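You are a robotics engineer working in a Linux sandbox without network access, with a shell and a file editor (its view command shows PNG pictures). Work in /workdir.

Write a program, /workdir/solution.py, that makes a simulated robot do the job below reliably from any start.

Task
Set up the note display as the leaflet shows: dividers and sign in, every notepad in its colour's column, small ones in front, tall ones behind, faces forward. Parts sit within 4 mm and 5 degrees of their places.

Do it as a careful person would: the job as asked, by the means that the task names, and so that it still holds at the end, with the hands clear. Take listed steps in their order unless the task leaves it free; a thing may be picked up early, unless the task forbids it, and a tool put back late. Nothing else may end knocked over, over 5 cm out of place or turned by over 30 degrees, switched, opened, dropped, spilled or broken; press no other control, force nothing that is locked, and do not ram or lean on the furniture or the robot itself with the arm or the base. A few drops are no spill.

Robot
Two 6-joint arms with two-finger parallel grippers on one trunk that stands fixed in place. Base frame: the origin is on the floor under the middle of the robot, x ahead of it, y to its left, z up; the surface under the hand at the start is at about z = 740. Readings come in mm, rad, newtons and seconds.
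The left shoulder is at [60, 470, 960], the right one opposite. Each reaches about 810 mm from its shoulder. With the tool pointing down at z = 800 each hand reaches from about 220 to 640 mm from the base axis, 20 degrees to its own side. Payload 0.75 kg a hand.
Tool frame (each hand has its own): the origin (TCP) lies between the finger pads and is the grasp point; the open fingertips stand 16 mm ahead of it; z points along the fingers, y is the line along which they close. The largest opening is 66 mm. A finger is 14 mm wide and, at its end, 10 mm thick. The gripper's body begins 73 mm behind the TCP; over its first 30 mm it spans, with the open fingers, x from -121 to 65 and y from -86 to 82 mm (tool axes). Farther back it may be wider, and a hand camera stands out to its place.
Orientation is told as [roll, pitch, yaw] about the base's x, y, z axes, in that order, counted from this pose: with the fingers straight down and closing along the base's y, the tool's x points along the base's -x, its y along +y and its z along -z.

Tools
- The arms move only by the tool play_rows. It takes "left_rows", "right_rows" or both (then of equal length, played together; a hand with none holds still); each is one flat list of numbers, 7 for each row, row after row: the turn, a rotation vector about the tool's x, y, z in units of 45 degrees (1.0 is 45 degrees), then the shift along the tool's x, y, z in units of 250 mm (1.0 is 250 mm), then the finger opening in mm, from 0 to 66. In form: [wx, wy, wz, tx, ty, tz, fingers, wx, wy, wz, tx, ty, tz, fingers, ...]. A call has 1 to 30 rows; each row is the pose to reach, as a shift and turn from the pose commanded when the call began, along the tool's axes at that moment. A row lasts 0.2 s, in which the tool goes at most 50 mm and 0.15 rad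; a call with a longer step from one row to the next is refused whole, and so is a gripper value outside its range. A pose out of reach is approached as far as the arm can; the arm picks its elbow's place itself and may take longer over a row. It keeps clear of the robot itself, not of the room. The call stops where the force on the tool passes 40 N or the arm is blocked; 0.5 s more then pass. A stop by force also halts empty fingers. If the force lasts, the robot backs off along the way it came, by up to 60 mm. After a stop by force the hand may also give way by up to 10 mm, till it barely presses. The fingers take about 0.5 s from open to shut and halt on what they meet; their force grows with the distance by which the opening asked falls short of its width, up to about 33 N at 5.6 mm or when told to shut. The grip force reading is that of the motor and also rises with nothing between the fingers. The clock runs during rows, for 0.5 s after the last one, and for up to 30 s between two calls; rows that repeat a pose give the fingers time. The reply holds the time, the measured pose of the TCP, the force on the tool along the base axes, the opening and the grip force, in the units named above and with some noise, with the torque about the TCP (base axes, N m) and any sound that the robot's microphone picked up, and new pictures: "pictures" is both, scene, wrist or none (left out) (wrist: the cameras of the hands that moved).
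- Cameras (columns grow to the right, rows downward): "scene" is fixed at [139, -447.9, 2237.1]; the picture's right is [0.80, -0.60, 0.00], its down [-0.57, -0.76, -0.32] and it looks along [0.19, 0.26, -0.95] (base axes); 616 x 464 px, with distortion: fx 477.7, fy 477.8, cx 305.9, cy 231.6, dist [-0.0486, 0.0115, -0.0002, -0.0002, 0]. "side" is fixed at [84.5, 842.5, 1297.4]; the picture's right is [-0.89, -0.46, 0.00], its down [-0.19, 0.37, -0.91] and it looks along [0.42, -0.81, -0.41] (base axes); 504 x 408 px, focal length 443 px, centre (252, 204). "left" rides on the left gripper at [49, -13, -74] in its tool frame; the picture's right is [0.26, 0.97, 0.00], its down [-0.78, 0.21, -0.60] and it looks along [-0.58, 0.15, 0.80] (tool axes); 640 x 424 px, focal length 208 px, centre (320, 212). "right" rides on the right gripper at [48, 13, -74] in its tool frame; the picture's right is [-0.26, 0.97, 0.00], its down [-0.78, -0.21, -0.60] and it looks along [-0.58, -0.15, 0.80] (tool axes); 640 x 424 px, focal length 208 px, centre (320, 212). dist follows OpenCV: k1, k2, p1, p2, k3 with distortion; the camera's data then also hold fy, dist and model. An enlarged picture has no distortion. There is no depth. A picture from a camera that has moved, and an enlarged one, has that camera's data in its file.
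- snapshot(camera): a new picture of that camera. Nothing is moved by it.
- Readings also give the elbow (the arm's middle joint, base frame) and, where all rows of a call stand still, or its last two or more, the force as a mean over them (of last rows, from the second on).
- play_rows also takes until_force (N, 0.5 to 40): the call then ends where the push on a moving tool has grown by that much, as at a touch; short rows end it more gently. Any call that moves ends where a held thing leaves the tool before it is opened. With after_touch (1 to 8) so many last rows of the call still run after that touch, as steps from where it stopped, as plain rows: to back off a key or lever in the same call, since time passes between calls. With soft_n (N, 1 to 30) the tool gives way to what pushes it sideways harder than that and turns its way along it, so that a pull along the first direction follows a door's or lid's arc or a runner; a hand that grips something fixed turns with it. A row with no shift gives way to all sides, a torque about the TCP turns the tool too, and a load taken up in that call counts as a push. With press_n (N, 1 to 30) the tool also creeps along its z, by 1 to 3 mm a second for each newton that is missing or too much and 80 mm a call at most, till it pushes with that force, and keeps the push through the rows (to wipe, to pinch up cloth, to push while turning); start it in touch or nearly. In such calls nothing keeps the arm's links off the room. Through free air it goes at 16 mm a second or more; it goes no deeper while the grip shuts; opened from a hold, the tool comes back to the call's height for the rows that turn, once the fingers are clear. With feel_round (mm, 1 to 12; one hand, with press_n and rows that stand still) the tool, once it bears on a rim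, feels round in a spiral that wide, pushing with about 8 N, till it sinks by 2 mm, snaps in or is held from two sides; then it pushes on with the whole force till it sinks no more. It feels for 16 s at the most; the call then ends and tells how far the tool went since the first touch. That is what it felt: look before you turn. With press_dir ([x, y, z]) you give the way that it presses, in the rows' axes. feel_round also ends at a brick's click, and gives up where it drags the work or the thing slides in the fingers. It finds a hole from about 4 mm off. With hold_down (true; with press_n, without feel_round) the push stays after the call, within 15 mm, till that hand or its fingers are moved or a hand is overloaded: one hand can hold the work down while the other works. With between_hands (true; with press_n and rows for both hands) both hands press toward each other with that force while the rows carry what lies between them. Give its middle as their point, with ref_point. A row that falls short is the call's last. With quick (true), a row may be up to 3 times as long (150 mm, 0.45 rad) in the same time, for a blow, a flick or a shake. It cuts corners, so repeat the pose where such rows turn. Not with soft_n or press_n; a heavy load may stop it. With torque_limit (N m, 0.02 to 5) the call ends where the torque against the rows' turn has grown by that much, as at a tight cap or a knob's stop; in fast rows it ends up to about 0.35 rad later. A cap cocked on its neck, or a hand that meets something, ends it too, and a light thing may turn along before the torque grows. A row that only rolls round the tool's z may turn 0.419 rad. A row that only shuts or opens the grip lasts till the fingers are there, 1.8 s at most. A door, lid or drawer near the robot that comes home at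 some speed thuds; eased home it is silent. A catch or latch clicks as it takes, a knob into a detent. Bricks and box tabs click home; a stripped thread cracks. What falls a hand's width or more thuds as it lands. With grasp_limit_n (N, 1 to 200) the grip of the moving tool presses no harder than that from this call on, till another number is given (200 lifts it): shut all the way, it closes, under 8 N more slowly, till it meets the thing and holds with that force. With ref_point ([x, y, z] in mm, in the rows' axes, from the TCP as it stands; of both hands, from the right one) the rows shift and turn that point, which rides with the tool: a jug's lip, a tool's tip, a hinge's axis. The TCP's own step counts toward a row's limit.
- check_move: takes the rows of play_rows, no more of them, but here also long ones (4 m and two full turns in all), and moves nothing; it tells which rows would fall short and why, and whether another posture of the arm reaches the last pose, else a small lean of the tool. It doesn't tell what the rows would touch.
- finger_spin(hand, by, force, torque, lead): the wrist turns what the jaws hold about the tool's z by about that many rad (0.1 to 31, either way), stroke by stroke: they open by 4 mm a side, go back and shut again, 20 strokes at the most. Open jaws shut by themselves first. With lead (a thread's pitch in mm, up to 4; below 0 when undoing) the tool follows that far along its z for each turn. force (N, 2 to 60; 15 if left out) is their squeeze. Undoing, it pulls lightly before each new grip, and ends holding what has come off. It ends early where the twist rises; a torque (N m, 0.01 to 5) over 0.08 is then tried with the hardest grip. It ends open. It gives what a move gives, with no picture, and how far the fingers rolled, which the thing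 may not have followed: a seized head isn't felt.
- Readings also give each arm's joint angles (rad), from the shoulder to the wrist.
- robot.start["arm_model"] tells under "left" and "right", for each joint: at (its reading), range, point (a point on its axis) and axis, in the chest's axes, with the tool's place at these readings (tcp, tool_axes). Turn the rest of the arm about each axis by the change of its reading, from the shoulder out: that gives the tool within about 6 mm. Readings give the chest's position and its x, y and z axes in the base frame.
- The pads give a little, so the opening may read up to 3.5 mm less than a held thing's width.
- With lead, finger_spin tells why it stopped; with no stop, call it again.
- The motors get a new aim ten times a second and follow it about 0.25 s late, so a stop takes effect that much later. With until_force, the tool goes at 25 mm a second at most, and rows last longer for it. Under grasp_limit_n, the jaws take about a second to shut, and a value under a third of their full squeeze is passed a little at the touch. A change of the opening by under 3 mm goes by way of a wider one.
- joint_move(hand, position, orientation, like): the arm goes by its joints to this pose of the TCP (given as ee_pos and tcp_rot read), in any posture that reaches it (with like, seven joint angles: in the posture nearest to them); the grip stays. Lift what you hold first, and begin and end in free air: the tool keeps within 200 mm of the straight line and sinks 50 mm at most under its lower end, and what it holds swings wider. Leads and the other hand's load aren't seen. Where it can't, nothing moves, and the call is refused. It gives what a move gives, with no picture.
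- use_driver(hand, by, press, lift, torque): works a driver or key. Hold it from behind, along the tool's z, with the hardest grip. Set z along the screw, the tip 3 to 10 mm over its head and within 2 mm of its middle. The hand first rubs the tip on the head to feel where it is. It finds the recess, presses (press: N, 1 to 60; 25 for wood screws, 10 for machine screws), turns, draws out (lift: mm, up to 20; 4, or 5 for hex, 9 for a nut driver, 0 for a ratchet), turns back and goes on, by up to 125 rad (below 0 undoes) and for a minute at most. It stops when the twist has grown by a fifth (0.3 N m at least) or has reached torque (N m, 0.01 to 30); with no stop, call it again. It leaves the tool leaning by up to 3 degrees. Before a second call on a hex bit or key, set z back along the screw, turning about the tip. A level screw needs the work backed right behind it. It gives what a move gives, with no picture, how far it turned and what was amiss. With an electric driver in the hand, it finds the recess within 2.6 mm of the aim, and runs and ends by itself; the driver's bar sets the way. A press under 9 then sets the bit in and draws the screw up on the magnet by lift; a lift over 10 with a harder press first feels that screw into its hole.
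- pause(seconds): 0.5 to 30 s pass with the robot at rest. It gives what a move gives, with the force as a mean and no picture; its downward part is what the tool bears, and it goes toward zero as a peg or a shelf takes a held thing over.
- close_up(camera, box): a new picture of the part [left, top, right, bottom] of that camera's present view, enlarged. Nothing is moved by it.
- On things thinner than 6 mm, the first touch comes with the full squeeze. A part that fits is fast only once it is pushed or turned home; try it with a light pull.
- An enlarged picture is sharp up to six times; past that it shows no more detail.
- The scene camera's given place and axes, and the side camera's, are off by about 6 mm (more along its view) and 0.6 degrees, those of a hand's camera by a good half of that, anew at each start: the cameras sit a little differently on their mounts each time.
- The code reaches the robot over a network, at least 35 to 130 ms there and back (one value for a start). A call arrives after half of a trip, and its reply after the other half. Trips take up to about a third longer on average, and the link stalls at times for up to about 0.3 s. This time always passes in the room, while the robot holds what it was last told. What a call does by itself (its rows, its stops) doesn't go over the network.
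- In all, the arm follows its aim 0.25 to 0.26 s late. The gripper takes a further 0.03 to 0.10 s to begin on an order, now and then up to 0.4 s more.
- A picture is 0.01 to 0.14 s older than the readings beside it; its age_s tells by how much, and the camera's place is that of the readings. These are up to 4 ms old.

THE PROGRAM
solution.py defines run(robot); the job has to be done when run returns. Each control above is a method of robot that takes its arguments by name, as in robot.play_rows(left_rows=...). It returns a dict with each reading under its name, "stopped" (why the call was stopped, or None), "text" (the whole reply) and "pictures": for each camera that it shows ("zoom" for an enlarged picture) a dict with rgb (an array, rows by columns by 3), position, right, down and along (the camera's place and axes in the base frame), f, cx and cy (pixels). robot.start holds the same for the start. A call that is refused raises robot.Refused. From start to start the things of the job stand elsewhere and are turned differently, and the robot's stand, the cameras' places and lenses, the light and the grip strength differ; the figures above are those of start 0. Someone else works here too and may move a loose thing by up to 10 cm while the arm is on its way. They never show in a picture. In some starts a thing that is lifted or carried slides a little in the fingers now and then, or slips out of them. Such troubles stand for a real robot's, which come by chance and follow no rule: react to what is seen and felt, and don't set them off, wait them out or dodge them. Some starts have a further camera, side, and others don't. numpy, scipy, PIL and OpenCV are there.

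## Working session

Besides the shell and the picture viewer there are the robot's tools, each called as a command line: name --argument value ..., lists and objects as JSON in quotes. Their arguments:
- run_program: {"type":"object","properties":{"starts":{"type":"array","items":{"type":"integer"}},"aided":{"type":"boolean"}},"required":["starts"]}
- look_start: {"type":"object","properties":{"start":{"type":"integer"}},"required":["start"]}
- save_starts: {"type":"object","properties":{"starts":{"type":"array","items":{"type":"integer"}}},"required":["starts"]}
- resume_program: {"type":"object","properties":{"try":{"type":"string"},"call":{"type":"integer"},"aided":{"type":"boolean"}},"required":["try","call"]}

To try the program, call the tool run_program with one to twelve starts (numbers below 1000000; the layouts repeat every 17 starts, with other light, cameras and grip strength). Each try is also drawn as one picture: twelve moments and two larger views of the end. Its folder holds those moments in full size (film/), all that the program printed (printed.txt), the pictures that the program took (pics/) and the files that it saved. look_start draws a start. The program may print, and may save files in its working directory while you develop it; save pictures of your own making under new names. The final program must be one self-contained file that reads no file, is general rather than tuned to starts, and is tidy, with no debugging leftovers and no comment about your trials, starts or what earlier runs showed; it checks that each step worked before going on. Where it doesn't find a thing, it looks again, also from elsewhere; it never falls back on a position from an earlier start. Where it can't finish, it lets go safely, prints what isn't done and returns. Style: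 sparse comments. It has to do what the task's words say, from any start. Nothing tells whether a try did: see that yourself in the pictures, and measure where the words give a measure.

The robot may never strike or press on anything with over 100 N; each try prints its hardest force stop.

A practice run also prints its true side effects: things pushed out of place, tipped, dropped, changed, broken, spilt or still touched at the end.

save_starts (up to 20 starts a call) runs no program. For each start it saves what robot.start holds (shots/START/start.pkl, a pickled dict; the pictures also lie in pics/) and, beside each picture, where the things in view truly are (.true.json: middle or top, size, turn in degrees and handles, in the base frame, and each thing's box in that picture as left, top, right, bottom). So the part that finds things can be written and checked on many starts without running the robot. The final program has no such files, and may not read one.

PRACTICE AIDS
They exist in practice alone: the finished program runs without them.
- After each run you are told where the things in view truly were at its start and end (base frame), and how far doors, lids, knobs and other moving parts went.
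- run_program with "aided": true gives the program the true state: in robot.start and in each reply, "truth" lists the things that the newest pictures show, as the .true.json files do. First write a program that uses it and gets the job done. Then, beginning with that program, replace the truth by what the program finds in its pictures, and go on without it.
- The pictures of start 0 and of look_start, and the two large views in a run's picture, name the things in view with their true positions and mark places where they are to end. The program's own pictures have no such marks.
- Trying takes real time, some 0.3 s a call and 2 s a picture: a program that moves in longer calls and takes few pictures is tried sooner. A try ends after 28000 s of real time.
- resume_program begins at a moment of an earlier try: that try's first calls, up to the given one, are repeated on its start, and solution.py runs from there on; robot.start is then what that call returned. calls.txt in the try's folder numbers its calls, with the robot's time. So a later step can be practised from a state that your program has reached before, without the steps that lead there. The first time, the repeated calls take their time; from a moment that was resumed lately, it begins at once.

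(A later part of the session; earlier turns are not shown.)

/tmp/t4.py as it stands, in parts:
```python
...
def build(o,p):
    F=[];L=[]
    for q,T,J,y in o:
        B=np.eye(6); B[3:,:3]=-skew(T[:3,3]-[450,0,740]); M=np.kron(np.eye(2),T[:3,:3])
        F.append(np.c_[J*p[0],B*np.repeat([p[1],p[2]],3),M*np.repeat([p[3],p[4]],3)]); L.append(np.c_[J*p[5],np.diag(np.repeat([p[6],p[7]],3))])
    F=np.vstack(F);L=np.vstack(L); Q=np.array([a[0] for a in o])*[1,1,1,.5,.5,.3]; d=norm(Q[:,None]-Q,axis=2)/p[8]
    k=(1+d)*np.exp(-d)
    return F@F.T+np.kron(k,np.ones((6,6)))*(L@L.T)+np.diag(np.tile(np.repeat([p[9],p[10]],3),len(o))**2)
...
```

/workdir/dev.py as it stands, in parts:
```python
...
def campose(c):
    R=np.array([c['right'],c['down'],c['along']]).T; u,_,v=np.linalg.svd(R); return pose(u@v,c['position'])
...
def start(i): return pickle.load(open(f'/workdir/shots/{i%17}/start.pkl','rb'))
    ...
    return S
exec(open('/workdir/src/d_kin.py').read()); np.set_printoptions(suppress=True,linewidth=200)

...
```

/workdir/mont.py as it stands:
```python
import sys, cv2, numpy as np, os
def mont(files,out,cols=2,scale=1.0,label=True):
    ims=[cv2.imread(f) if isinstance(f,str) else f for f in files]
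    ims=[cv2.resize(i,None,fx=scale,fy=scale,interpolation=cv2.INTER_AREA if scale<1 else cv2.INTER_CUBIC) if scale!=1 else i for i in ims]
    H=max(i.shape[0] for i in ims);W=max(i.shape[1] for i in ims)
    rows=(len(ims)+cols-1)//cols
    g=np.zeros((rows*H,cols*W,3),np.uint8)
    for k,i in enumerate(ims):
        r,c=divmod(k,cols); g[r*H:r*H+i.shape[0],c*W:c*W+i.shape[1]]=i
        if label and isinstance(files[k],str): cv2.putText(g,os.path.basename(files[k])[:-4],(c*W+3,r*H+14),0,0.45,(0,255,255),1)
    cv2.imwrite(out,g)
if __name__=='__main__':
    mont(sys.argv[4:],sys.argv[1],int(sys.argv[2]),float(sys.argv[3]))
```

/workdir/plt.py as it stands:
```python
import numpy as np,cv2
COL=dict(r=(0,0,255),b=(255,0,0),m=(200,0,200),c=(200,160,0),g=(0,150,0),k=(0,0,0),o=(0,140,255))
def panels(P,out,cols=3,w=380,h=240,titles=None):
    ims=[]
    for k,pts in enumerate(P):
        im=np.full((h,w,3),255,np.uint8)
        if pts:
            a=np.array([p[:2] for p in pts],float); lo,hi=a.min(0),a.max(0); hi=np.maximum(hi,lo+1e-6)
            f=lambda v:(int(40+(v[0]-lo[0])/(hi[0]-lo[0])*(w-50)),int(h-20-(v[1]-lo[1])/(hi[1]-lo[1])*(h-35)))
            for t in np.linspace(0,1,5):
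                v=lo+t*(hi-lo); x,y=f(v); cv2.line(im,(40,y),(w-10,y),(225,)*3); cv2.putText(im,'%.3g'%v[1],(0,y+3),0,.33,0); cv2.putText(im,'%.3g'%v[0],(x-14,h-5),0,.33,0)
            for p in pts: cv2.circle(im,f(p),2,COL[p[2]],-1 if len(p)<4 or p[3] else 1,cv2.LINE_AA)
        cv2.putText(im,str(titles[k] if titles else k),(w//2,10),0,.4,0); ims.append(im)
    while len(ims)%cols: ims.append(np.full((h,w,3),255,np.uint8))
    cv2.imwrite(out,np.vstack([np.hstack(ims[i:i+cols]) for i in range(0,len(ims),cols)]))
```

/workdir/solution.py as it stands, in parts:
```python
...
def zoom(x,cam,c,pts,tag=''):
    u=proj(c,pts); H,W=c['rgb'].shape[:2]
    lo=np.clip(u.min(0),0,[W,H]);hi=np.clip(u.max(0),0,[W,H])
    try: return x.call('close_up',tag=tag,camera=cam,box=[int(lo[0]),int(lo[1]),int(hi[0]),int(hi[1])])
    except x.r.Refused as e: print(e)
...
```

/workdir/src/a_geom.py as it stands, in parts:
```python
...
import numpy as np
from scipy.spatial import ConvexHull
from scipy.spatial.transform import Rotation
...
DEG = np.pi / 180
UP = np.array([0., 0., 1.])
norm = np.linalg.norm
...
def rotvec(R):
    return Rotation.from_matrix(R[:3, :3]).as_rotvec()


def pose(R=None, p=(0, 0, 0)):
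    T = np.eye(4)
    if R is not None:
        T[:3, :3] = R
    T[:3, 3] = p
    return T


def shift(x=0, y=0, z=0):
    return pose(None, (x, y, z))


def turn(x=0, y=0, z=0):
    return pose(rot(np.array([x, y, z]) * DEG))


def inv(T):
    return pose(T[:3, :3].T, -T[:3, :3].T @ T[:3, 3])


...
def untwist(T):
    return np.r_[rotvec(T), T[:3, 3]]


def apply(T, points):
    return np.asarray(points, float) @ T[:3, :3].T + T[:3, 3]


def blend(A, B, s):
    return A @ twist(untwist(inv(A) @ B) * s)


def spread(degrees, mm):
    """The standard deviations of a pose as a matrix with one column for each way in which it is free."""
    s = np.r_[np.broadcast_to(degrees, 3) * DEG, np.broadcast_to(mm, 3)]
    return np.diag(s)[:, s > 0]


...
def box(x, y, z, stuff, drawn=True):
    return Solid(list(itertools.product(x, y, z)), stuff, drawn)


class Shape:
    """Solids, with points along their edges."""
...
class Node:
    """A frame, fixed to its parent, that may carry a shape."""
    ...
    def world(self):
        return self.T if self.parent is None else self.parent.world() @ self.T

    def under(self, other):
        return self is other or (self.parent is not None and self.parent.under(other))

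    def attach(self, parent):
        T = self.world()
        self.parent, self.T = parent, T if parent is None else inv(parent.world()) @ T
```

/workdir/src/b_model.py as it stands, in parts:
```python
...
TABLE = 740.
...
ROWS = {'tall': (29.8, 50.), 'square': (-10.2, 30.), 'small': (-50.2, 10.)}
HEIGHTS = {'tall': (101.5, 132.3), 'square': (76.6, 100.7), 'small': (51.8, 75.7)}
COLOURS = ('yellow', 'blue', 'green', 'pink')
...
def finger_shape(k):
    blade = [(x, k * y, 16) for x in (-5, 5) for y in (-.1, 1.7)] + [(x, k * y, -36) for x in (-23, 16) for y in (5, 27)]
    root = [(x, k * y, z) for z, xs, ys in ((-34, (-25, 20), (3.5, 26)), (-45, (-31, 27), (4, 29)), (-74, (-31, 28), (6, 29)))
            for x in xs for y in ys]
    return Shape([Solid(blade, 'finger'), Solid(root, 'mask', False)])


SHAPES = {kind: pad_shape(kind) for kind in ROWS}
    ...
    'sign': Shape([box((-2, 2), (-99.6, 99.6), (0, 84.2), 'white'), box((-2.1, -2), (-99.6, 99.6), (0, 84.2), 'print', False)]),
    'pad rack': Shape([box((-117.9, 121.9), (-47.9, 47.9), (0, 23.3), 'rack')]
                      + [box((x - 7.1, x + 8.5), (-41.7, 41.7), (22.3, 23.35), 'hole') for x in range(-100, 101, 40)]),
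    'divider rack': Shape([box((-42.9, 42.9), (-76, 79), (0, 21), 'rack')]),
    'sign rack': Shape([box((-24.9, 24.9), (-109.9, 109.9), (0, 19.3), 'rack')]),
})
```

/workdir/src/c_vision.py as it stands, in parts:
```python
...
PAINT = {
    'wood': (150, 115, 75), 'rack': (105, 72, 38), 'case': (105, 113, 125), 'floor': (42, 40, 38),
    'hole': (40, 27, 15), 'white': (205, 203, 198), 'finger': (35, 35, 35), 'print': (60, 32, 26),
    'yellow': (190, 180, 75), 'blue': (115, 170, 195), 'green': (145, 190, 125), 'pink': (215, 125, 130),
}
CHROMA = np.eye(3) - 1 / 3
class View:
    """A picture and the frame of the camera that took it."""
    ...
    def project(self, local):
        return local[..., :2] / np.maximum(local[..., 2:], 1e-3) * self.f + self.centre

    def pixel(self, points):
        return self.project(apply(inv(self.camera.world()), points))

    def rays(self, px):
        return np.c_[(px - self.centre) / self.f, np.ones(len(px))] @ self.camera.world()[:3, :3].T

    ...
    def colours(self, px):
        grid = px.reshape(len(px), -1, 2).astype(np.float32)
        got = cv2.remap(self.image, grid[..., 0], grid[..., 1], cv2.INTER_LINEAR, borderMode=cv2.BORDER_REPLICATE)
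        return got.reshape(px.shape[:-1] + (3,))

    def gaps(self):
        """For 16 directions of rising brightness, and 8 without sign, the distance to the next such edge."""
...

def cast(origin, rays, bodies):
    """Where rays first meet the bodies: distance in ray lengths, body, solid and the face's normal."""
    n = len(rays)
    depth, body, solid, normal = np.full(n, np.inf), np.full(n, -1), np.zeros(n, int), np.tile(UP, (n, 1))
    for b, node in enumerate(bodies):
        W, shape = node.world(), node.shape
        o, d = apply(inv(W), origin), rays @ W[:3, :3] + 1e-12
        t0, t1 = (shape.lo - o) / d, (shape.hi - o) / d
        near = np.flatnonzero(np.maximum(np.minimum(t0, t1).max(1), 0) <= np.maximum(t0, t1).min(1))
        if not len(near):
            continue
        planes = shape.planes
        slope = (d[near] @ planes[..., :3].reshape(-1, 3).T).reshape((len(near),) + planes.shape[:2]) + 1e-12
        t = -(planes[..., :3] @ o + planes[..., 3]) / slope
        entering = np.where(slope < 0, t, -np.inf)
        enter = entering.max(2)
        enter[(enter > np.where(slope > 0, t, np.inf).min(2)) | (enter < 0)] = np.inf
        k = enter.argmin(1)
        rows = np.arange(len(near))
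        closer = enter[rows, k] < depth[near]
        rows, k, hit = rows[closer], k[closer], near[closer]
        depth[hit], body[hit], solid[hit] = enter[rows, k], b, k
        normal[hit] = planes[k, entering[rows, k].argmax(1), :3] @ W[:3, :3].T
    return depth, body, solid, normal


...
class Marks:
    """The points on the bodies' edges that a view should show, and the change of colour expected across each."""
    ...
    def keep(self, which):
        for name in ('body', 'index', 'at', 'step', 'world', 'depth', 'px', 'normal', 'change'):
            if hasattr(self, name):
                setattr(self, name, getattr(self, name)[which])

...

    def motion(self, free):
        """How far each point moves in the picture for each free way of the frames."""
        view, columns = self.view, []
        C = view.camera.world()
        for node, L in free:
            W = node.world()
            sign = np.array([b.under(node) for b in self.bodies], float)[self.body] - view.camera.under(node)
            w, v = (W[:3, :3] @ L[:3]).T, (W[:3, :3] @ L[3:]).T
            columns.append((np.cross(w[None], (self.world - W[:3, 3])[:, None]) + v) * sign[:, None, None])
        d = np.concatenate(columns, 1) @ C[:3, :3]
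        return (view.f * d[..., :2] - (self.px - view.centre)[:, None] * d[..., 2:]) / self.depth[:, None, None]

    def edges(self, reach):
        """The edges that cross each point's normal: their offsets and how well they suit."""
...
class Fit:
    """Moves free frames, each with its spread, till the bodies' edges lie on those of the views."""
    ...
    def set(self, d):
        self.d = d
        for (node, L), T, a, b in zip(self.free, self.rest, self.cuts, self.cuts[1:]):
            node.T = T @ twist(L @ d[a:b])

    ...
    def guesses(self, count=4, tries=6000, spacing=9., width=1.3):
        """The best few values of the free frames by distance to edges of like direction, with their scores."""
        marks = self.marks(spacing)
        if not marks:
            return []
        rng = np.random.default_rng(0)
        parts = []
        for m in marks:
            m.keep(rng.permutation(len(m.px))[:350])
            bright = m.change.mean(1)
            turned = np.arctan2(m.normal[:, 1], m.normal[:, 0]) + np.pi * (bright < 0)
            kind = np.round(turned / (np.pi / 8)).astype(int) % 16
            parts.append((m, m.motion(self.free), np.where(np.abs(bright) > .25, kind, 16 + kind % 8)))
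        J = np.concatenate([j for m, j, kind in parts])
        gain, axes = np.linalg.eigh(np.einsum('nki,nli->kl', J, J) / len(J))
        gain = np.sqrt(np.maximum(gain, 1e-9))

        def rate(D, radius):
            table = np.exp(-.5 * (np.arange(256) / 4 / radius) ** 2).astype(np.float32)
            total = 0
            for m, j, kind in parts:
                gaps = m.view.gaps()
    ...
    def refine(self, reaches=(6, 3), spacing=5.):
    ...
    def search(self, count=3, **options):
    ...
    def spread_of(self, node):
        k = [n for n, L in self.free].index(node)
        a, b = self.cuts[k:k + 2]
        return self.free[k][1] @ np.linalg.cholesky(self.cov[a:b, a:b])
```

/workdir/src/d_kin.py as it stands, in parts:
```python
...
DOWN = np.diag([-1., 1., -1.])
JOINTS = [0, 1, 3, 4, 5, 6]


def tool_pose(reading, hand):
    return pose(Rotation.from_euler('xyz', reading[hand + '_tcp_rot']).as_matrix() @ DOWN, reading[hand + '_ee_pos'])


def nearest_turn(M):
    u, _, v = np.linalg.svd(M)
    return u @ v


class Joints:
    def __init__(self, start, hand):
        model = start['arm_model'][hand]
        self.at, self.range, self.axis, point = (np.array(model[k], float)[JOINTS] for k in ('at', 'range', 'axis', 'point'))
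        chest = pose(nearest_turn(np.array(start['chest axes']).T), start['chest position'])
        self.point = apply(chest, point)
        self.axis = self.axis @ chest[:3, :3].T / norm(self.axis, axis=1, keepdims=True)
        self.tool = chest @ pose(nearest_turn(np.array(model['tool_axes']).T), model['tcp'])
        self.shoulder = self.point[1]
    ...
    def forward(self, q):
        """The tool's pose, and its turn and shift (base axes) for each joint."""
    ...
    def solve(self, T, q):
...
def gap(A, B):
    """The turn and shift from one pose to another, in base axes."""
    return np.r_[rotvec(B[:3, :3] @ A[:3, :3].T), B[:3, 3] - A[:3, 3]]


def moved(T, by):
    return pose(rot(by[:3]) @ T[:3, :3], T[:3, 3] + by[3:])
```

```bash
cd /workdir; cat >> src/b_model.py <<'E'


def hand_shape(side):
    """The gripper's body in the tool frame: rail, motor, wrist, the large block with its bracket and the camera."""
    return Shape([box(x, y, z, 'mask', False) for x, y, z in (
        ((-22, 17), (-77, 77), (-99, -74)), ((-39, 28), (-40, 40), (-130, -92)), ((-35, 35), (-32, 32), (-225, -130)),
        ((-122, -69), (-27, 27), (-135, -85)), ((-69, -39), (-22, 22), (-125, -92)),
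        ((37, 63), (side * 13 - 10, side * 13 + 10), (-87, -61)))])
E
cat > src/e_arm.py <<'E'


class Regression:
    """A Gaussian process over an arm's postures: a linear part, and one that holds only near a posture."""

    def __init__(self, length, most):
        self.length, self.most, self.seen, self.factor = length, most, [], None

    def near(self, a, b):
        d = norm((a[:, None] - b) * [1, 1, 1, .5, .5, .3], axis=2) / self.length
        return (1 + d) * np.exp(-d)

    def add(self, q, linear, local, value, noise):
        self.seen.append((q, linear, local, value, noise))
        if len(self.seen) > self.most:
            Q = np.array([s[0] for s in self.seen])
            del self.seen[np.triu(self.near(Q, Q), 1)[:self.most // 2].sum(1).argmax()]
        qs, linear, local, values, noises = zip(*self.seen)
        self.Q, self.linear, self.local, self.n = np.array(qs), np.vstack(linear), np.vstack(local), len(value)
        K = np.kron(self.near(self.Q, self.Q), np.ones((self.n, self.n))) * (self.local @ self.local.T)
        self.factor = cho_factor(K + self.linear @ self.linear.T + block_diag(*noises))
        self.weights = cho_solve(self.factor, np.concatenate(values))

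    def link(self, q, linear, local):
        return linear @ self.linear.T + np.repeat(self.near(q[None], self.Q), self.n) * (local @ self.local.T)

    def mean(self, q, linear, local):
        return self.link(q, linear, local) @ self.weights if self.seen else np.zeros(len(linear))

    def doubt(self, q, linear, local):
        K = linear @ linear.T + local @ local.T
        if self.seen:
            link = self.link(q, linear, local)
            K = K - link @ cho_solve(self.factor, link.T)
        return K


class Arm:
    """One arm. It learns how far its true pose is from its readings, and how far each joint trails its command."""

    def __init__(self, robot, hand):
        self.robot, self.hand, self.side = robot, hand, 1 if hand == 'right' else -1
        self.joints = Joints(robot.start, hand)
        self.tool = Node(np.eye(4), None, hand_shape(self.side))
        self.fingers = [Node(np.eye(4), self.tool, finger_shape(k)) for k in (-1, 1)]
        self.bodies = [self.tool] + self.fingers
        self.camera = Node(inv(tool_pose(robot.start, hand)) @ camera_pose(robot.start['pictures'][hand]), self.tool)
        self.error = Regression(.25, 70)
        self.lags = [Regression(.2, 40) for _ in range(6)]
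        self.grip, self.held, self.command, self.way, self.stopped = 66., None, None, np.ones(6), None
        self.update(robot.start)

    def update(self, reply):
        self.read, self.q = tool_pose(reply, self.hand), np.array(reply[self.hand + '_joint angles'])[JOINTS]
        self.opening, self.force = reply[self.hand + '_opening'], np.array(reply[self.hand + '_ft_force'])
        self.tool.T = moved(self.read, self.error.mean(*self.error_terms(self.q)))
        self.spread_fingers(self.opening)

    def spread_fingers(self, opening):
        for k, finger in zip((-1, 1), self.fingers):
            finger.T = shift(y=k * opening / 2)

    def error_terms(self, q):
        T, J = self.joints.forward(q)
        base = np.eye(6)
        base[3:, :3] = np.cross(T[:3, 3] - [450, 0, TABLE], np.eye(3))
        own = np.kron(np.eye(2), T[:3, :3])
        return (q, np.c_[J * .035, base * np.repeat([.008, 8], 3), own * np.repeat([.01, 2.5], 3)],
                np.c_[J * .002, np.diag(np.repeat([.007, 1.5], 3))])

    def doubt(self):
        """The spread of the tool's true pose, in its own axes."""
        own = np.kron(np.eye(2), self.tool.T[:3, :3])
        K = own.T @ self.error.doubt(*self.error_terms(self.q)) @ own
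        return np.linalg.cholesky(2 * K + np.diag(np.repeat([.006, 1.], 3)) ** 2)

    def learn(self, L):
        """Takes the tool's present pose, with this spread, as seen."""
        L = np.kron(np.eye(2), self.tool.T[:3, :3]) @ L
        self.error.add(*self.error_terms(self.q), gap(self.read, self.tool.T), L @ L.T + np.diag(np.repeat([.001, .15], 3)) ** 2)

    def lag_terms(self, q, way):
        T, J = self.joints.forward(q)
        load = (J[5] + np.cross(J[:3].T, T[:3, :3] @ self.joints.wrist * .7)[:, 2]) / 500
        usual = -way * FRICTION - SAG * load * np.where(way * load > 0, 1, [1, .07, -.2, 1, 1, 1])
        return usual, [(q, np.array([[1, w, g, w * g]]) * s, np.array([[1, w]]) * .6 * s)
                       for w, g, s in zip(way, load, [.001, .004, .003, .002, .002, .002])]

    def lag(self, q, way):
        usual, terms = self.lag_terms(q, way)
        return usual + [r.mean(*t)[0] for r, t in zip(self.lags, terms)]

    def lag_now(self):
        return np.linalg.solve(self.joints.forward(self.q)[1], gap(self.command, self.read))

    def posture(self, T, q=None):
        """The joint angles at which the tool truly has this pose."""
        q = self.joints.solve(T, self.q if q is None else q)
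        for _ in range(2):
            q = self.joints.solve(moved(T, -self.error.mean(*self.error_terms(q))), q)
        return q

    def true_pose(self, q):
        return moved(self.joints.forward(q)[0], self.error.mean(*self.error_terms(q)))

    def jump(self, T):
        """Goes by the joints through free air; afterwards the command is known."""
        angles = Rotation.from_matrix(T[:3, :3] @ DOWN).as_euler('xyz')
        self.update(self.robot.joint_move(hand=self.hand, position=T[:3, 3].tolist(), orientation=angles.tolist()))
        self.command = T

    def commands(self, postures, free):
        """The poses to command so that the joints pass through these postures in spite of their friction."""
        here = self.joints.solve(self.read, self.q)
        lag, turned_at, last, out = self.lag_now(), here.copy(), here, []
        total = np.abs(np.diff([here] + list(postures), axis=0)).sum(0)
        for q in postures:
            going = free & (total > .001) & (np.abs(q - last) > 1e-5)
            way = np.where(going, np.sign(q - last), self.way)
            turned_at = np.where(way != self.way, last, turned_at)
            lag, last, self.way = np.where(going, self.lag(q, way), lag), q, way
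            T, J = self.joints.forward(q)
            out.append(moved(T, -J @ lag))
        return out, here, turned_at

    def play(self, poses, **options):
        path = []
        for T in poses:
            last = path[-1] if path else self.command
            step = untwist(inv(last) @ T)
            n = int(max(norm(step[:3]) / .14, norm(step[3:]) / 47)) + 1
            path += [blend(last, T, (i + 1) / n) for i in range(n)]
        while path:
            part, path = path[:30], path[30:]
            rows = [np.r_[untwist(inv(self.command) @ T) / np.repeat([np.pi / 4, 250], 3), self.grip] for T in part]
            reply = self.robot.play_rows(**{self.hand + '_rows': np.ravel(rows).tolist()}, **options)
            self.command, self.stopped = part[-1], reply['stopped']
            self.update(reply)
            if self.stopped:
                print('STOPPED', self.hand, reply['stopped'], reply['text'][:300])  # dev
                self.command = self.read
                return False
        return True

    def follow(self, postures, touching=False, free=True):
        poses, here, turned_at = self.commands(postures, free)
        if not self.play(poses):
            return False
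        if not touching:
            now = self.joints.solve(self.read, self.q)
            usual, terms = self.lag_terms(self.q, self.way)
            for j, miss in enumerate(self.lag_now() - usual):
                if (now - turned_at)[j] * self.way[j] > .003:
                    self.lags[j].add(*terms[j], [miss], np.eye(1) * (.002, .003, .003, .002, .002, .002)[j] ** 2)
        return True

    def line(self, *goals, step=20., touching=False):
        """Takes the tool along straight lines through these true poses."""
        postures, last, q = [], self.tool.T, self.q
        for T in goals:
            d = untwist(inv(last) @ T)
            n = int(max(norm(d[:3]) * 300, norm(d[3:])) / step) + 1
            for i in range(n):
                q = self.posture(blend(last, T, (i + 1) / n), q)
                postures.append(q)
            last = T
        return self.follow(postures, touching)

    def swing(self, q, step=35.):
        """Takes the joints evenly to this posture."""
        n = int(max(np.abs(q - self.q).max() * 330, norm(gap(self.read, self.joints.forward(q)[0])[3:])) / step) + 2
        s = np.linspace(0, 1, n + 2)[1:, None]
        return self.follow(self.q + (q - self.q) * (.6 * s + .4 * s * s * (3 - 2 * s)))

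    def settle(self, T, point=(0, 0, 0), within=(1, 1, 1), degrees=1., tries=4):
        """Corrects the tool's pose till that point of it is within so many mm (base axes), using few joints."""
        for k in range(tries + 1):
            W = np.eye(6)
            W[3:, :3] = np.cross(self.tool.T[:3, :3] @ point, np.eye(3))
            W /= np.r_[np.broadcast_to(degrees, 3) * DEG, within][:, None]
            miss, J = W @ gap(self.tool.T, T), W @ self.joints.forward(self.q)[1]
            trace('  settle', k, miss * np.r_[np.broadcast_to(degrees, 3), within])  # dev
            if np.abs(miss).max() < 1 or k == tries:
                return np.abs(miss).max()
            options = []
            for used in list(itertools.product((0, 1), repeat=6))[1:]:
                dq = np.linalg.lstsq(J * used, miss, rcond=None)[0]
                scatter = used * np.where(np.sign(dq) == self.way, SCATTER, 1.6 * SCATTER)
                options.append((norm(J @ dq - miss) ** 2 + norm(J * scatter) ** 2, tuple(dq), used))
            cost, dq, used = min(options)
            if not self.follow([self.joints.solve(self.read, self.q) + dq], free=np.array(used, bool)):
                return np.inf

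    def squeeze(self, opening, **options):
        self.grip = float(opening)
        return self.play([self.command] * 2, **options)

    def view(self, points=None):
        """A picture of the hand's camera; with points, a close one of them."""
        if points is None:
            reply = self.robot.snapshot(camera=self.hand)
            self.wide = View(reply['pictures'][self.hand], self.camera)
            return self.wide
        return close_view(self.robot, self.hand, self.wide, points)
E
python3 - <<'E'
import re
p='/workdir/src/a_geom.py'; s=open(p).read()
s=s.replace("from scipy.spatial import ConvexHull","from scipy.linalg import block_diag, cho_factor, cho_solve\nfrom scipy.spatial import ConvexHull"); open(p,'w').write(s)
p='/workdir/src/d_kin.py'; s=open(p).read()
s=s.replace("JOINTS = [0, 1, 3, 4, 5, 6]\n","JOINTS = [0, 1, 3, 4, 5, 6]\nFRICTION = np.array([3, 0, 0, 3, 4, 4]) / 1000\nSAG = np.array([0, 47, 23, 70, 0, 0]) / 1000\nSCATTER = np.array([1.2, 2, 2, 1.5, 1.5, 1.5]) / 1000\n")
s=s.replace("class Joints:","def camera_pose(picture):\n    return pose(nearest_turn(np.array([picture[k] for k in ('right', 'down', 'along')]).T), picture['position'])\n\n\nclass Joints:"); open(p,'w').write(s)
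p='/workdir/src/c_vision.py'; s=open(p).read()
s=s.replace("def cast(origin",'''def close_view(robot, name, wide, points, least=.2):
    """An enlarged picture of the part of a view that holds these points."""
    px = wide.pixel(points)
    lo, hi = np.clip(px.min(0), 0, wide.size), np.clip(px.max(0), 0, wide.size)
    half = wide.size * np.clip(((hi - lo) / wide.size).max(), least, 1) / 2
    middle = np.clip((lo + hi) / 2, half, wide.size - half)
    reply = robot.close_up(camera=name, box=np.round(np.r_[middle - half, middle + half]).astype(int).tolist())
    return View(reply['pictures']['zoom'], wide.camera)


def cast(origin''')
s=s.replace('''            bright = m.change.mean(1)
            turned = np.arctan2(m.normal[:, 1], m.normal[:, 0]) + np.pi * (bright < 0)
            kind = np.round(turned / (np.pi / 8)).astype(int) % 16
            parts.append((m, m.motion(self.free), np.where(np.abs(bright) > .25, kind, 16 + kind % 8)))
''','''            parts.append((m, m.motion(self.free), m.kinds()))
''')
s=s.replace('''    def motion(self, free):''','''    def kinds(self):
        """Which of the view's maps of gaps each point belongs to."""
        bright = self.change.mean(1)
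        turned = np.arctan2(self.normal[:, 1], self.normal[:, 0]) + np.pi * (bright < 0)
        kind = np.round(turned / (np.pi / 8)).astype(int) % 16
        return np.where(np.abs(bright) > .25, kind, 16 + kind % 8)

    def motion(self, free):''')
s+='''

def comb(view, root, bodies, xs, ys, yaws, step=4., count=5):
    """Looks over a patch of the table for a thing that stands on it, puts it there and gives the score."""
    grid = np.array(list(itertools.product(np.arange(*xs, step), np.arange(*ys, step), [0])), np.float32)
    middle, C, found = grid.mean(0), view.camera.world(), []
    radius = .6 * step * view.f / norm(C[:3, 3] - middle - TABLE * UP)
    table = np.exp(-.5 * (np.arange(256) / 4 / radius) ** 2).astype(np.float32)
    offsets = ((grid - middle) @ C[:3, :3]).astype(np.float32)[:, None]
    for yaw in yaws:
        root.T = shift(middle[0], middle[1], TABLE) @ turn(z=yaw)
        m = Marks(view, bodies, 7.)
        if not len(m.px):
            continue
        m.keep(np.random.default_rng(0).permutation(len(m.px))[:220])
        px = view.project(apply(inv(C), m.world).astype(np.float32) + offsets)
        x, y = (np.clip(px[..., i] + 1.5, 0, view.size[i] + 1).astype(np.int32) for i in (0, 1))
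        rating = table[view.gaps()[m.kinds(), y, x]].mean(1)
        found += [(rating[i], *grid[i, :2], yaw) for i in np.argsort(-rating)[:30]]
    kept, results = [], [(0., root.T)]
    for rating, x, y, yaw in sorted(found, reverse=True):
        if len(kept) < count and all(np.hypot(x - a, y - b) + 2 * abs(yaw - c) > 14 for a, b, c in kept):
            kept.append((x, y, yaw))
            root.T = shift(x, y, TABLE) @ turn(z=yaw)
            results.append((Fit([view], bodies, [(root, spread((.5, .5, 3), 5))]).refine((5, 3, 3)).score, root.T))
    score, root.T = max(results, key=lambda r: r[0])
    return score
'''
open(p,'w').write(s)
E
cat > src/y_dev.py <<'E'


import time, pickle, os
np.set_printoptions(suppress=True, linewidth=200)
T00 = time.process_time()
def trace(*a):
    print(*[np.round(x, 1).tolist() if isinstance(x, np.ndarray) else round(float(x), 2) if isinstance(x, (float, np.floating)) else x for x in a])
def deg(T):
    return untwist(T) * np.repeat([1 / DEG, 1], 3)
SHOT = [0]
def overlay(tag, view, bodies, only=None, sc=1.5):
    im = (255 * (np.clip(view.image[:, :, ::-1], 0, 255) / 255) ** .7).astype(np.uint8); im = cv2.resize(im, None, fx=sc, fy=sc, interpolation=cv2.INTER_CUBIC)
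    m = Marks(view, bodies, 5, only)
    if len(m.px):
        o, w = m.edges(3); ok = ((np.abs(o) < 1.2) & (w > .1)).any(1)
        for p, k in zip(m.px, ok): cv2.circle(im, tuple(int(v) for v in np.round(((p + .5) * sc - .5) * 16)), 14, (0, 255, 0) if k else (0, 0, 255), -1, cv2.LINE_AA, 4)
    SHOT[0] += 1; os.makedirs('ov', exist_ok=True); cv2.putText(im, '%d %s' % (SHOT[0], tag), (5, 18), 0, .6, (0, 255, 255), 1, cv2.LINE_AA)
    cv2.imwrite('ov/%03d.jpg' % SHOT[0], im)
    return SHOT[0]
E
```

```text
(no output)
```

```bash
cd /workdir; cat > /tmp/t5.py <<'E'
exec(open('/workdir/dev.py').read()); exec(open('/workdir/src/b_model.py').read())
Ds=pickle.load(open('D.pkl','rb')); rows=[]
for run in sorted(glob.glob('runs/00[78]_start*'),key=lambda r:int(r.split('start')[1])):
    st=int(run.split('start')[1]); z=load(sorted(glob.glob(run+'/pics/*zoom.png'))[1]); v=View(z,Node(campose(z)))
    y,zz=np.meshgrid(np.arange(180,-180,-1.),np.arange(36,-4,-1.)); P=apply(Ds[st],np.stack([y*0-76,y,zz],-1))
    rows.append(np.clip(v.colours(v.pixel(P))*1.4,0,255).astype(np.uint8)[:,:,::-1])
cv2.imwrite('v/a.png',np.hstack([np.vstack(rows[:10]),np.vstack(rows[10:])]))
E
python3 /tmp/t5.py
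```

```text
(no output)
```

View /workdir/v/a.png

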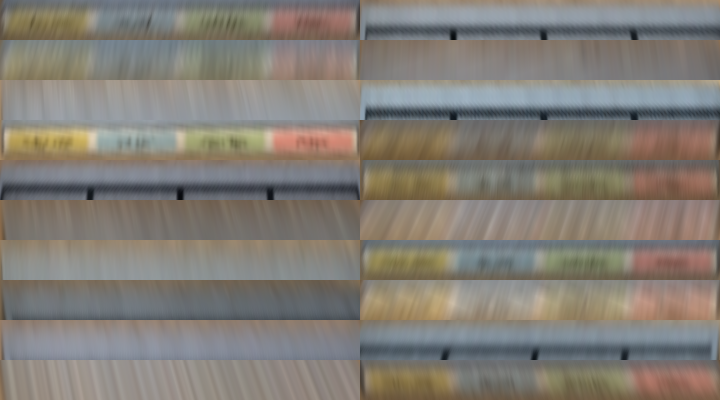

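```bash
cd /workdir; cat > src/f_world.py <<'E'


# ---------------------------------------------------------------- the table and what stands on it

class Trouble(Exception):
    pass


class Part(Node):
    def __init__(self, kind, rack, x):
        super().__init__(shift(x, 0, 6), rack, SHAPES[kind])
        self.kind, self.rack, self.home, self.goal, self.placed = kind, rack, self.T, None, False

    def __str__(self):
        return f'{self.colour} {self.kind} notepad' if self.kind in ROWS else self.kind


def corners(xs, ys, zs):
    return np.array(list(itertools.product(xs, ys, zs)), float)


def hue_cost(rgb, colour):
    seen, meant = np.log(np.asarray(rgb, float) + 5) @ CHROMA, np.log(PAINT[colour]) @ CHROMA
    return norm(seen - meant)


def match_colours(samples):
    """The order of the four colours that suits these four samples best, whatever the colour of the light."""
    seen = np.log(np.array(samples, float) + 5) @ CHROMA
    meant = np.log([PAINT[c] for c in COLOURS]) @ CHROMA
    seen, meant = seen - seen.mean(0), meant - meant.mean(0)
    rated = sorted((-(seen * meant[list(p)]).sum() / (norm(seen) * norm(meant) + 1e-9), p) for p in itertools.permutations(range(4)))
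    return [COLOURS[i] for i in rated[0][1]], -rated[0][0]


class World:
    def __init__(self, robot):
        self.robot = robot
        self.arms = self.left, self.right = Arm(robot, 'left'), Arm(robot, 'right')
        self.display = Node(np.eye(4), None, SHAPES['display'])
        self.racks, self.parts = [], []
        pads = [(kind, x) for kind, x in zip(np.repeat(['small', 'square', 'tall'], 2), range(-100, 101, 40))]
        for name, content in (('pad rack', pads), ('pad rack', pads), ('divider rack', [('divider', x) for x in (-30, 0, 30)]),
                              ('sign rack', [('sign', 0)])):
            self.racks.append(Node(np.eye(4), None, SHAPES[name]))
            self.parts += [Part(str(kind), self.racks[-1], x) for kind, x in content]
        self.scene = Node(np.eye(4))

    def things(self):
        return [self.display] + self.racks + self.parts

    def group(self, root):
        return [node for node in self.things() if node.under(root)]

    def bodies(self):
        return self.things() + self.left.bodies + self.right.bodies

    def park_pose(self, arm):
        return shift(130, -200 * arm.side, 1100) @ turn(z=60 * arm.side) @ pose(DOWN)

    def scene_view(self):
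        picture = self.robot.snapshot(camera='scene')['pictures']['scene']
        if not self.scene.T[:3, 3].any():
            self.scene.T = camera_pose(picture)
        return View(picture, self.scene)

    def find(self, wide, root, view, xs, ys, yaws):
        """Finds a thing in a view; failing that, in new pictures of the patches around."""
        bodies = self.group(root)
        score, best = comb(view, root, bodies, xs, ys, yaws), root.T
        for dx, dy in ((0, 0), (0, 1), (0, -1), (-1, 0), (1, 0)):
            if score > .6:
                break
            at = np.add(xs, dx * 130), np.add(ys, dy * 130)
            again = close_view(self.robot, 'scene', wide, corners(at[0] + [-110, 110], at[1] + [-110, 110], (TABLE, TABLE + 120)))
            rating = comb(again, root, bodies, *at, yaws, count=8)
            if rating > score + .03:
                score, best, view = rating, root.T, again
        root.T = best
        if score < .42:
            raise Trouble('a rack or the display was not found')
        return view

    def survey(self):
        for arm in self.arms:
            arm.jump(self.park_pose(arm))
        wide = self.scene_view()

        def patch(xs, ys):
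            return close_view(self.robot, 'scene', wide, corners(xs, ys, (TABLE, TABLE + 120)))

        views = [self.find(wide, self.display, patch((320, 660), (-400, 120)), (380, 600), (-260, 20), range(-9, 10, 3))]
        x, y = self.display.T[:2, 3]
        left, right = patch((x - 210, x + 150), (y + 170, y + 500)), patch((x - 210, x + 180), (y - 530, y - 170))
        for rack, view, xs, ys, yaws in zip(self.racks, (left, right, right, left),
                                            ((-160, 60), (-160, 60), (-190, 150), (-160, 80)),
                                            ((220, 320), (-320, -220), (-490, -320), (320, 490)),
                                            (range(-12, 13, 3), range(-12, 13, 3), range(-142, -37, 4), range(45, 136, 3))):
            views.append(self.find(wide, rack, view, np.add(xs, x), np.add(ys, y), yaws))
        self.name_colours(views[1:3])
        for root in [self.display] + self.racks:
            eye, p = self.scene.T[:3, 3], root.T[:3, 3]
            root.T = shift(*(p + (p - eye) * (TABLE - p[2]) / (p[2] - eye[2]))) @ turn(z=rotvec(root.T)[2] / DEG)
        free = [(self.scene, spread(.7, (7, 7, 12)))] + [(root, spread((0, 0, 3), (20, 20, 0))) for root in [self.display] + self.racks]
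        fit = Fit(list(dict.fromkeys(views)), self.things(), free).refine((5, 4, 3), 7.)
        trace('survey', fit.score, [round(fit.share.get(r, 0), 2) for r in [self.display] + self.racks], self.display.T[:3, 3], fit.d[:6], [p.colour for p in self.parts[:12]])  # dev

    def name_colours(self, views):
        for kind in ROWS:
            pads, samples = [p for p in self.parts if p.kind == kind], []
            for pad in pads:
                view, top = views[self.racks.index(pad.rack)], HEIGHTS[kind][0]
                spots = np.vstack([corners((-3, -1), range(-32, 33, 4), [top]), corners([-4.7], range(-32, 33, 8), range(25, int(top), 5))])
                px = view.pixel(apply(pad.world(), spots))
                depth, body, solid, normal = cast(self.scene.T[:3, 3], view.rays(px), self.group(pad.rack))
                rgb = view.colours(px[(body == self.group(pad.rack).index(pad)) & (solid == 0)] if (solid == 0).sum() > 9 else px)
                samples.append(np.median(rgb[np.argsort(-rgb.max(1))[:max(8, len(rgb) // 2)]], 0))
            colours, rating = match_colours(samples)
            trace('colours', kind, colours, rating)  # dev
            for pad, colour in zip(pads, colours):
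                pad.colour = colour

    def calibrate(self, arm):
        """Finds from the fingers in its pictures how the hand's camera sits on its mount."""
        doubt = spread(.6, 4.)
        for opening in (66, 24):
            if arm.grip != opening:
                arm.squeeze(opening)
            view = arm.view()
            fit = Fit([view], arm.bodies, [(arm.camera, doubt)]).search()
            fit.views = [view, arm.view(apply(arm.tool.T, corners((-15, 15), (-opening / 2 - 18, opening / 2 + 18), (-20, 22))))]
            doubt = fit.refine((3, 3)).spread_of(arm.camera) * 1.5
            trace('mount', arm.hand, fit.score, deg(arm.camera.T), overlay('mount', fit.views[1], arm.bodies))  # dev

    def look(self, arm, roots, free=(), close=None, search=False):
        """Fits the hand's true pose, and that of the free parts, to a new picture of these things."""
        views = [arm.view()]
        only = [node for root in roots for node in self.group(root)]
        doubt, before = arm.doubt(), arm.tool.T
        fit = Fit(views, self.bodies(), [(arm.tool, doubt)] + list(free), only)
        if search or norm(doubt[:3]) > 1.5 * DEG or fit.refine((7, 4)).score < .55:
            fit.set(fit.d * 0)
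            fit.search()
        if close is not None:
            views.append(arm.view(close()))
        fit.refine((4, 3) if close else (3,))
        if fit.score > .4:
            arm.learn(fit.spread_of(arm.tool))
        else:
            fit.set(fit.d * 0)
        trace('  look', arm.hand, fit.score, deg(inv(before) @ arm.tool.T), [(round(fit.share.get(n, 0), 2), deg(inv(T) @ n.T).round(1).tolist()) for (n, L), T in zip(free, fit.rest[1:])], overlay(arm.hand, views[-1], self.bodies(), only))  # dev
        return fit
E
cat > src/t_test1.py <<'E'


def grasp_pose(x, y, z, tilt, flip=False):
    side = 1 if tilt >= 0 else -1
    return shift(x, y, z) @ turn(x=tilt) @ turn(z=(90 if not flip else -90) * side) @ pose(DOWN)

def above(T, h): return shift(z=h) @ T
def around(part, z0, z1, m=12): return lambda: apply(part.world(), corners((-m, m), (part.shape.lo[1] - 5, part.shape.hi[1] + 5), (z0, z1)))

def trial(w, arm, part, g, opening):
    arm.grip = opening
    arm.swing(arm.posture(above(part.world() @ g, 110)))
    w.look(arm, [part.rack])
    arm.line(above(part.world() @ g, 55))
    w.look(arm, [part.rack], [(part, spread((.3, 2, .5), (1.5, 1.5, .3)))], around(part, 20, part.shape.hi[2]))
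    arm.settle(above(part.world() @ g, 55), within=(1.5, 2, 4), degrees=1.5)
    arm.line(part.world() @ g)
    arm.settle(part.world() @ g, within=(1, 1.5, 1.5))
    w.look(arm, [part.rack], [(part, spread((.3, 1, .5), (1., 1., .3)))], around(part, 20, part.shape.hi[2]))
    arm.squeeze(0)
    trace('CLOSED', part, arm.opening, deg(inv(part.world() @ g) @ arm.tool.T))
    w.look(arm, [part.rack], [(part, spread((1, 3, 2), (2., 1., 1)))], around(part, 20, part.shape.hi[2]))
    part.attach(arm.tool)
    down = arm.tool.T
    arm.line(above(down, 40))
    trace('LIFTED', arm.opening, deg(inv(g) @ inv(part.T)))
    w.look(arm, [part.rack, part], [(part, spread(3, 3))], around(part, -25, part.shape.hi[2]))
    trace('INHAND', deg(inv(g) @ inv(part.T)))
    arm.line(above(down, 140), step=40); arm.line(shift(-100, 0, 140) @ down, step=40); arm.line(above(down, 140), step=40); arm.line(above(down, 40))
    w.look(arm, [part.rack, part], [(part, spread(3, 3))], around(part, -25, part.shape.hi[2]))
    goal = lambda h: above(part.rack.world() @ part.home, h) @ inv(part.T)
    arm.line(goal(24)); arm.settle(goal(24), part.T[:3, 3], (.5, .5, 2))
    w.look(arm, [part.rack, part], [(part, spread(1, 1))], around(part, -25, part.shape.hi[2]))
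    arm.settle(goal(24), part.T[:3, 3], (.5, .5, 2))
    arm.line(goal(3), step=8); trace('DOWN', deg(inv(part.rack.world() @ part.home) @ part.world()))
    arm.squeeze(opening); part.attach(part.rack); part.T = part.home
    arm.line(above(arm.tool.T, 110))

def run(robot):
    w = World(robot); w.survey(); arm = w.right; w.calibrate(arm)
    P = w.parts
    trial(w, arm, P[10], grasp_pose(4.9, 0, 124, 0), 18)
    trial(w, arm, P[11], grasp_pose(0, -20, 100, 40), 20)
    trial(w, arm, P[6], grasp_pose(2.3, -15, 69, 30), 18)
    trial(w, arm, P[14], grasp_pose(0, -20, 68, 35), 16)
    trace('cpu', time.process_time() - T00)
E
cat > build.sh <<'E'
#!/bin/bash
# usage: build.sh file...   (dev build with traces)
cd /workdir; cat src/a_geom.py src/b_model.py src/c_vision.py src/d_kin.py src/e_arm.py src/f_world.py "$@" src/y_dev.py > solution.py; python3 -m py_compile solution.py
E
chmod +x build.sh; ./build.sh src/t_test1.py
```

```text
(no output)
```

run_program --starts '[0]'

```text
start 0: the program ran to its end; ended at 126 s after 143 calls; force stops 0; side effects: none; picture: runs/009_start0/film.png
truly, at the start (base frame, mm): small bagged notepad middle [330.0, 160.0, 784.0], turned -90.0 degrees; small bagged notepad middle [370.0, 160.0, 784.0], turned -90.0 degrees; square bagged notepad middle [410.0, 160.0, 796.0], turned -90.0 degrees; square bagged notepad middle [450.0, 160.0, 796.0], turned -90.0 degrees; tall bagged notepad middle [490.0, 160.0, 812.0], turned -90.0 degrees; tall bagged notepad middle [530.0, 160.0, 812.0], turned -90.0 degrees; small bagged notepad middle [385.0, -340.0, 784.0], turned -90.0 degrees; small bagged notepad middle [425.0, -340.0, 784.0], turned -90.0 degrees; square bagged notepad middle [465.0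, -340.0, 796.0], turned -90.0 degrees; square bagged notepad middle [505.0, -340.0, 796.0], turned -90.0 degrees; tall bagged notepad middle [545.0, -340.0, 812.0], turned -90.0 degrees; tall bagged notepad middle [585.0, -340.0, 812.0], turned -90.0 degrees; display divider middle [464.0, -468.0, 805.0], turned -89.0 degrees; display divider middle [464.0, -498.0, 805.0], turned -89.0 degrees; display divider middle [465.0, -528.0, 805.0], turned -89.0 degrees; header sign middle [480.0, 282.0, 788.0], turned -14.0 degrees
truly, at the end (base frame, mm): small bagged notepad middle [330.0, 160.0, 784.0], turned -90.0 degrees; small bagged notepad middle [370.0, 160.0, 784.0], turned -90.0 degrees; square bagged notepad middle [410.0, 160.0, 796.0], turned -90.0 degrees; square bagged notepad middle [450.0, 160.0, 796.0], turned -90.0 degrees; tall bagged notepad middle [490.0, 160.0, 812.0], turned -90.0 degrees; tall bagged notepad middle [530.0, 160.0, 812.0], turned -90.0 degrees; small bagged notepad middle [383.0, -336.0, 784.0], turned -90.0 degrees; small bagged notepad middle [425.0, -338.0, 784.0], turned -90.0 degrees; square bagged notepad middle [465.0, -339.0, 796.0], turned -90.0 degrees; square bagged notepad middle [505.0, -339.0, 796.0], turned -90.0 degrees; tall bagged notepad middle [544.0, -341.0, 812.0], turned -90.0 degrees; tall bagged notepad middle [583.0, -338.0, 812.0], turned -90.0 degrees; display divider middle [464.0, -467.0, 805.0], turned -90.0 degrees; display divider middle [464.0, -495.0, 805.0], turned -89.0 degrees; display divider middle [472.0, -529.0, 821.0], turned -88.0 degrees; header sign middle [480.0, 282.0, 788.0], turned -14.0 degrees
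, 0.1, -2.5, -0.3, 0.5] [] 17
  look right 0.66 [-0.2, -0.0, 0.1, -0.4, -0.3, -0.2] [(np.float64(0.61), [0.1, -0.2, 0.2, -0.1, 0.0, 0.1])] 18
  settle 0 [0.1, -0.3, 0.5, -0.2, -0.1, -1.3]
  settle 0 [0.1, -0.1, 0.3, -0.4, 0.8, -0.4]
  look right 0.64 [0.2, -0.2, 0.1, 0.2, -0.3, 0.9] [(np.float64(0.57), [0.1, -0.2, 0.1, 0.1, 0.0, 0.0])] 19
CLOSED yellow small notepad 8.9 [0.1, 0.0, 0.6, 1.4, -0.7, 1.3]
  look right 0.61 [0.0, 0.0, 0.0, -0.6, 0.3, -0.5] [(np.float64(0.42), [-0.0, -1.4, -1.1, 1.0, -0.3, 0.3])] 20
LIFTED 8.9 [-1.6, -0.0, 0.4, 0.7, -1.4, 1.2]
  look right 0.63 [-0.2, 0.0, 0.1, -0.2, -0.3, -0.6] [(np.float64(0.55), [0.9, -1.1, 0.0, 0.8, -0.1, 1.5])] 21
INHAND [-2.6, 0.9, 1.0, 0.4, -1.8, 2.9]
  look right 0.64 [-0.1, 0.0, 0.1, 0.2, 0.0, 0.3] [(np.float64(0.6), [2.5, -1.7, 0.2, -0.1, -1.2, 3.9])] 22
  settle 0 [-0.0, 0.3, -0.1, 0.3, 1.0, 0.3]
  settle 1 [-0.1, -0.1, 0.3, -0.2, -0.2, 0.3]
  look right 0.61 [-0.2, -0.1, -0.2, 0.0, -1.0, -0.5] [(np.float64(0.54), [0.1, 0.5, -1.0, -1.1, 0.7, -0.4])] 23
  settle 0 [-0.3, -0.7, 1.1, 0.1, -0.7, 0.2]
  settle 1 [-0.4, -0.3, -0.1, 0.2, -1.1, 0.3]
  settle 2 [-0.1, -0.1, -0.9, 0.4, 0.1, 0.8]
DOWN [0.0, 0.0, 0.1, 0.7, -0.2, 5.3]
  look right 0.8 [-0.2, 0.5, 0.6, 2.2, 5.2, 1.3] [] 24
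  look right 0.78 [-0.3, 0.7, 0.4, -1.1, 0.9, 0.3] [(np.float64(0.79), [0.0, 0.4, 0.1, -0.3, 0.2, 0.0])] 25
  settle 0 [-0.0, -1.0, 0.1, -1.5, -1.4, 0.2]
  settle 1 [0.1, 0.3, 0.0, 0.8, 0.9, 1.5]
  settle 0 [0.2, 0.0, -0.6, -0.6, -1.1, -0.7]
  look right 0.77 [-0.0, 0.6, 0.7, -1.6, 1.4, 0.7] [(np.float64(0.71), [0.0, -0.2, -0.1, 0.2, 0.4, 0.0])] 26
CLOSED divider 4.5 [-0.4, 0.2, 0.7, -1.5, 2.6, 0.9]
  look right 0.6 [0.5, -1.2, -0.8, 0.8, -0.7, -0.6] [(np.float64(0.78), [0.6, -0.6, -0.4, -0.9, -0.1, -0.3])] 27
LIFTED 4.5 [-0.6, -0.4, -0.1, -1.7, 0.1, 0.4]
  look right 0.6 [0.8, -1.1, -1.0, 0.5, 2.1, 3.4] [(np.float64(0.77), [0.1, 0.4, 0.1, -0.7, -0.0, 0.2])] 28
INHAND [-0.3, -0.3, -0.2, -1.7, -0.0, 0.5]
  look right 0.58 [0.7, -0.3, 0.1, 0.3, 0.8, 0.3] [(np.float64(0.74), [0.3, 0.2, 0.1, -0.1, 0.4, 0.0])] 29
  settle 0 [0.1, -0.3, 0.3, 1.2, 2.2, 0.6]
  settle 1 [-0.5, -0.1, 0.2, -0.4, -0.4, 0.6]
  look right 0.62 [0.1, -0.3, -0.2, 0.3, 0.6, -0.1] [(np.float64(0.76), [-0.0, -0.1, 0.1, 0.0, 0.0, -0.0])] 30
  settle 0 [-0.2, 0.3, 0.0, -0.4, -0.7, 0.6]
  settle 1 [1.5, 0.1, -3.0, -0.7, -0.0, 0.5]
  settle 2 [-0.1, -0.3, -0.5, 1.0, 0.1, 1.3]
  settle 3 [-0.8, 0.0, 0.3, -0.4, -0.2, 0.4]
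DOWN [2.0, -0.2, -0.1, 1.2, 9.6, 15.1]
cpu 20.23
```

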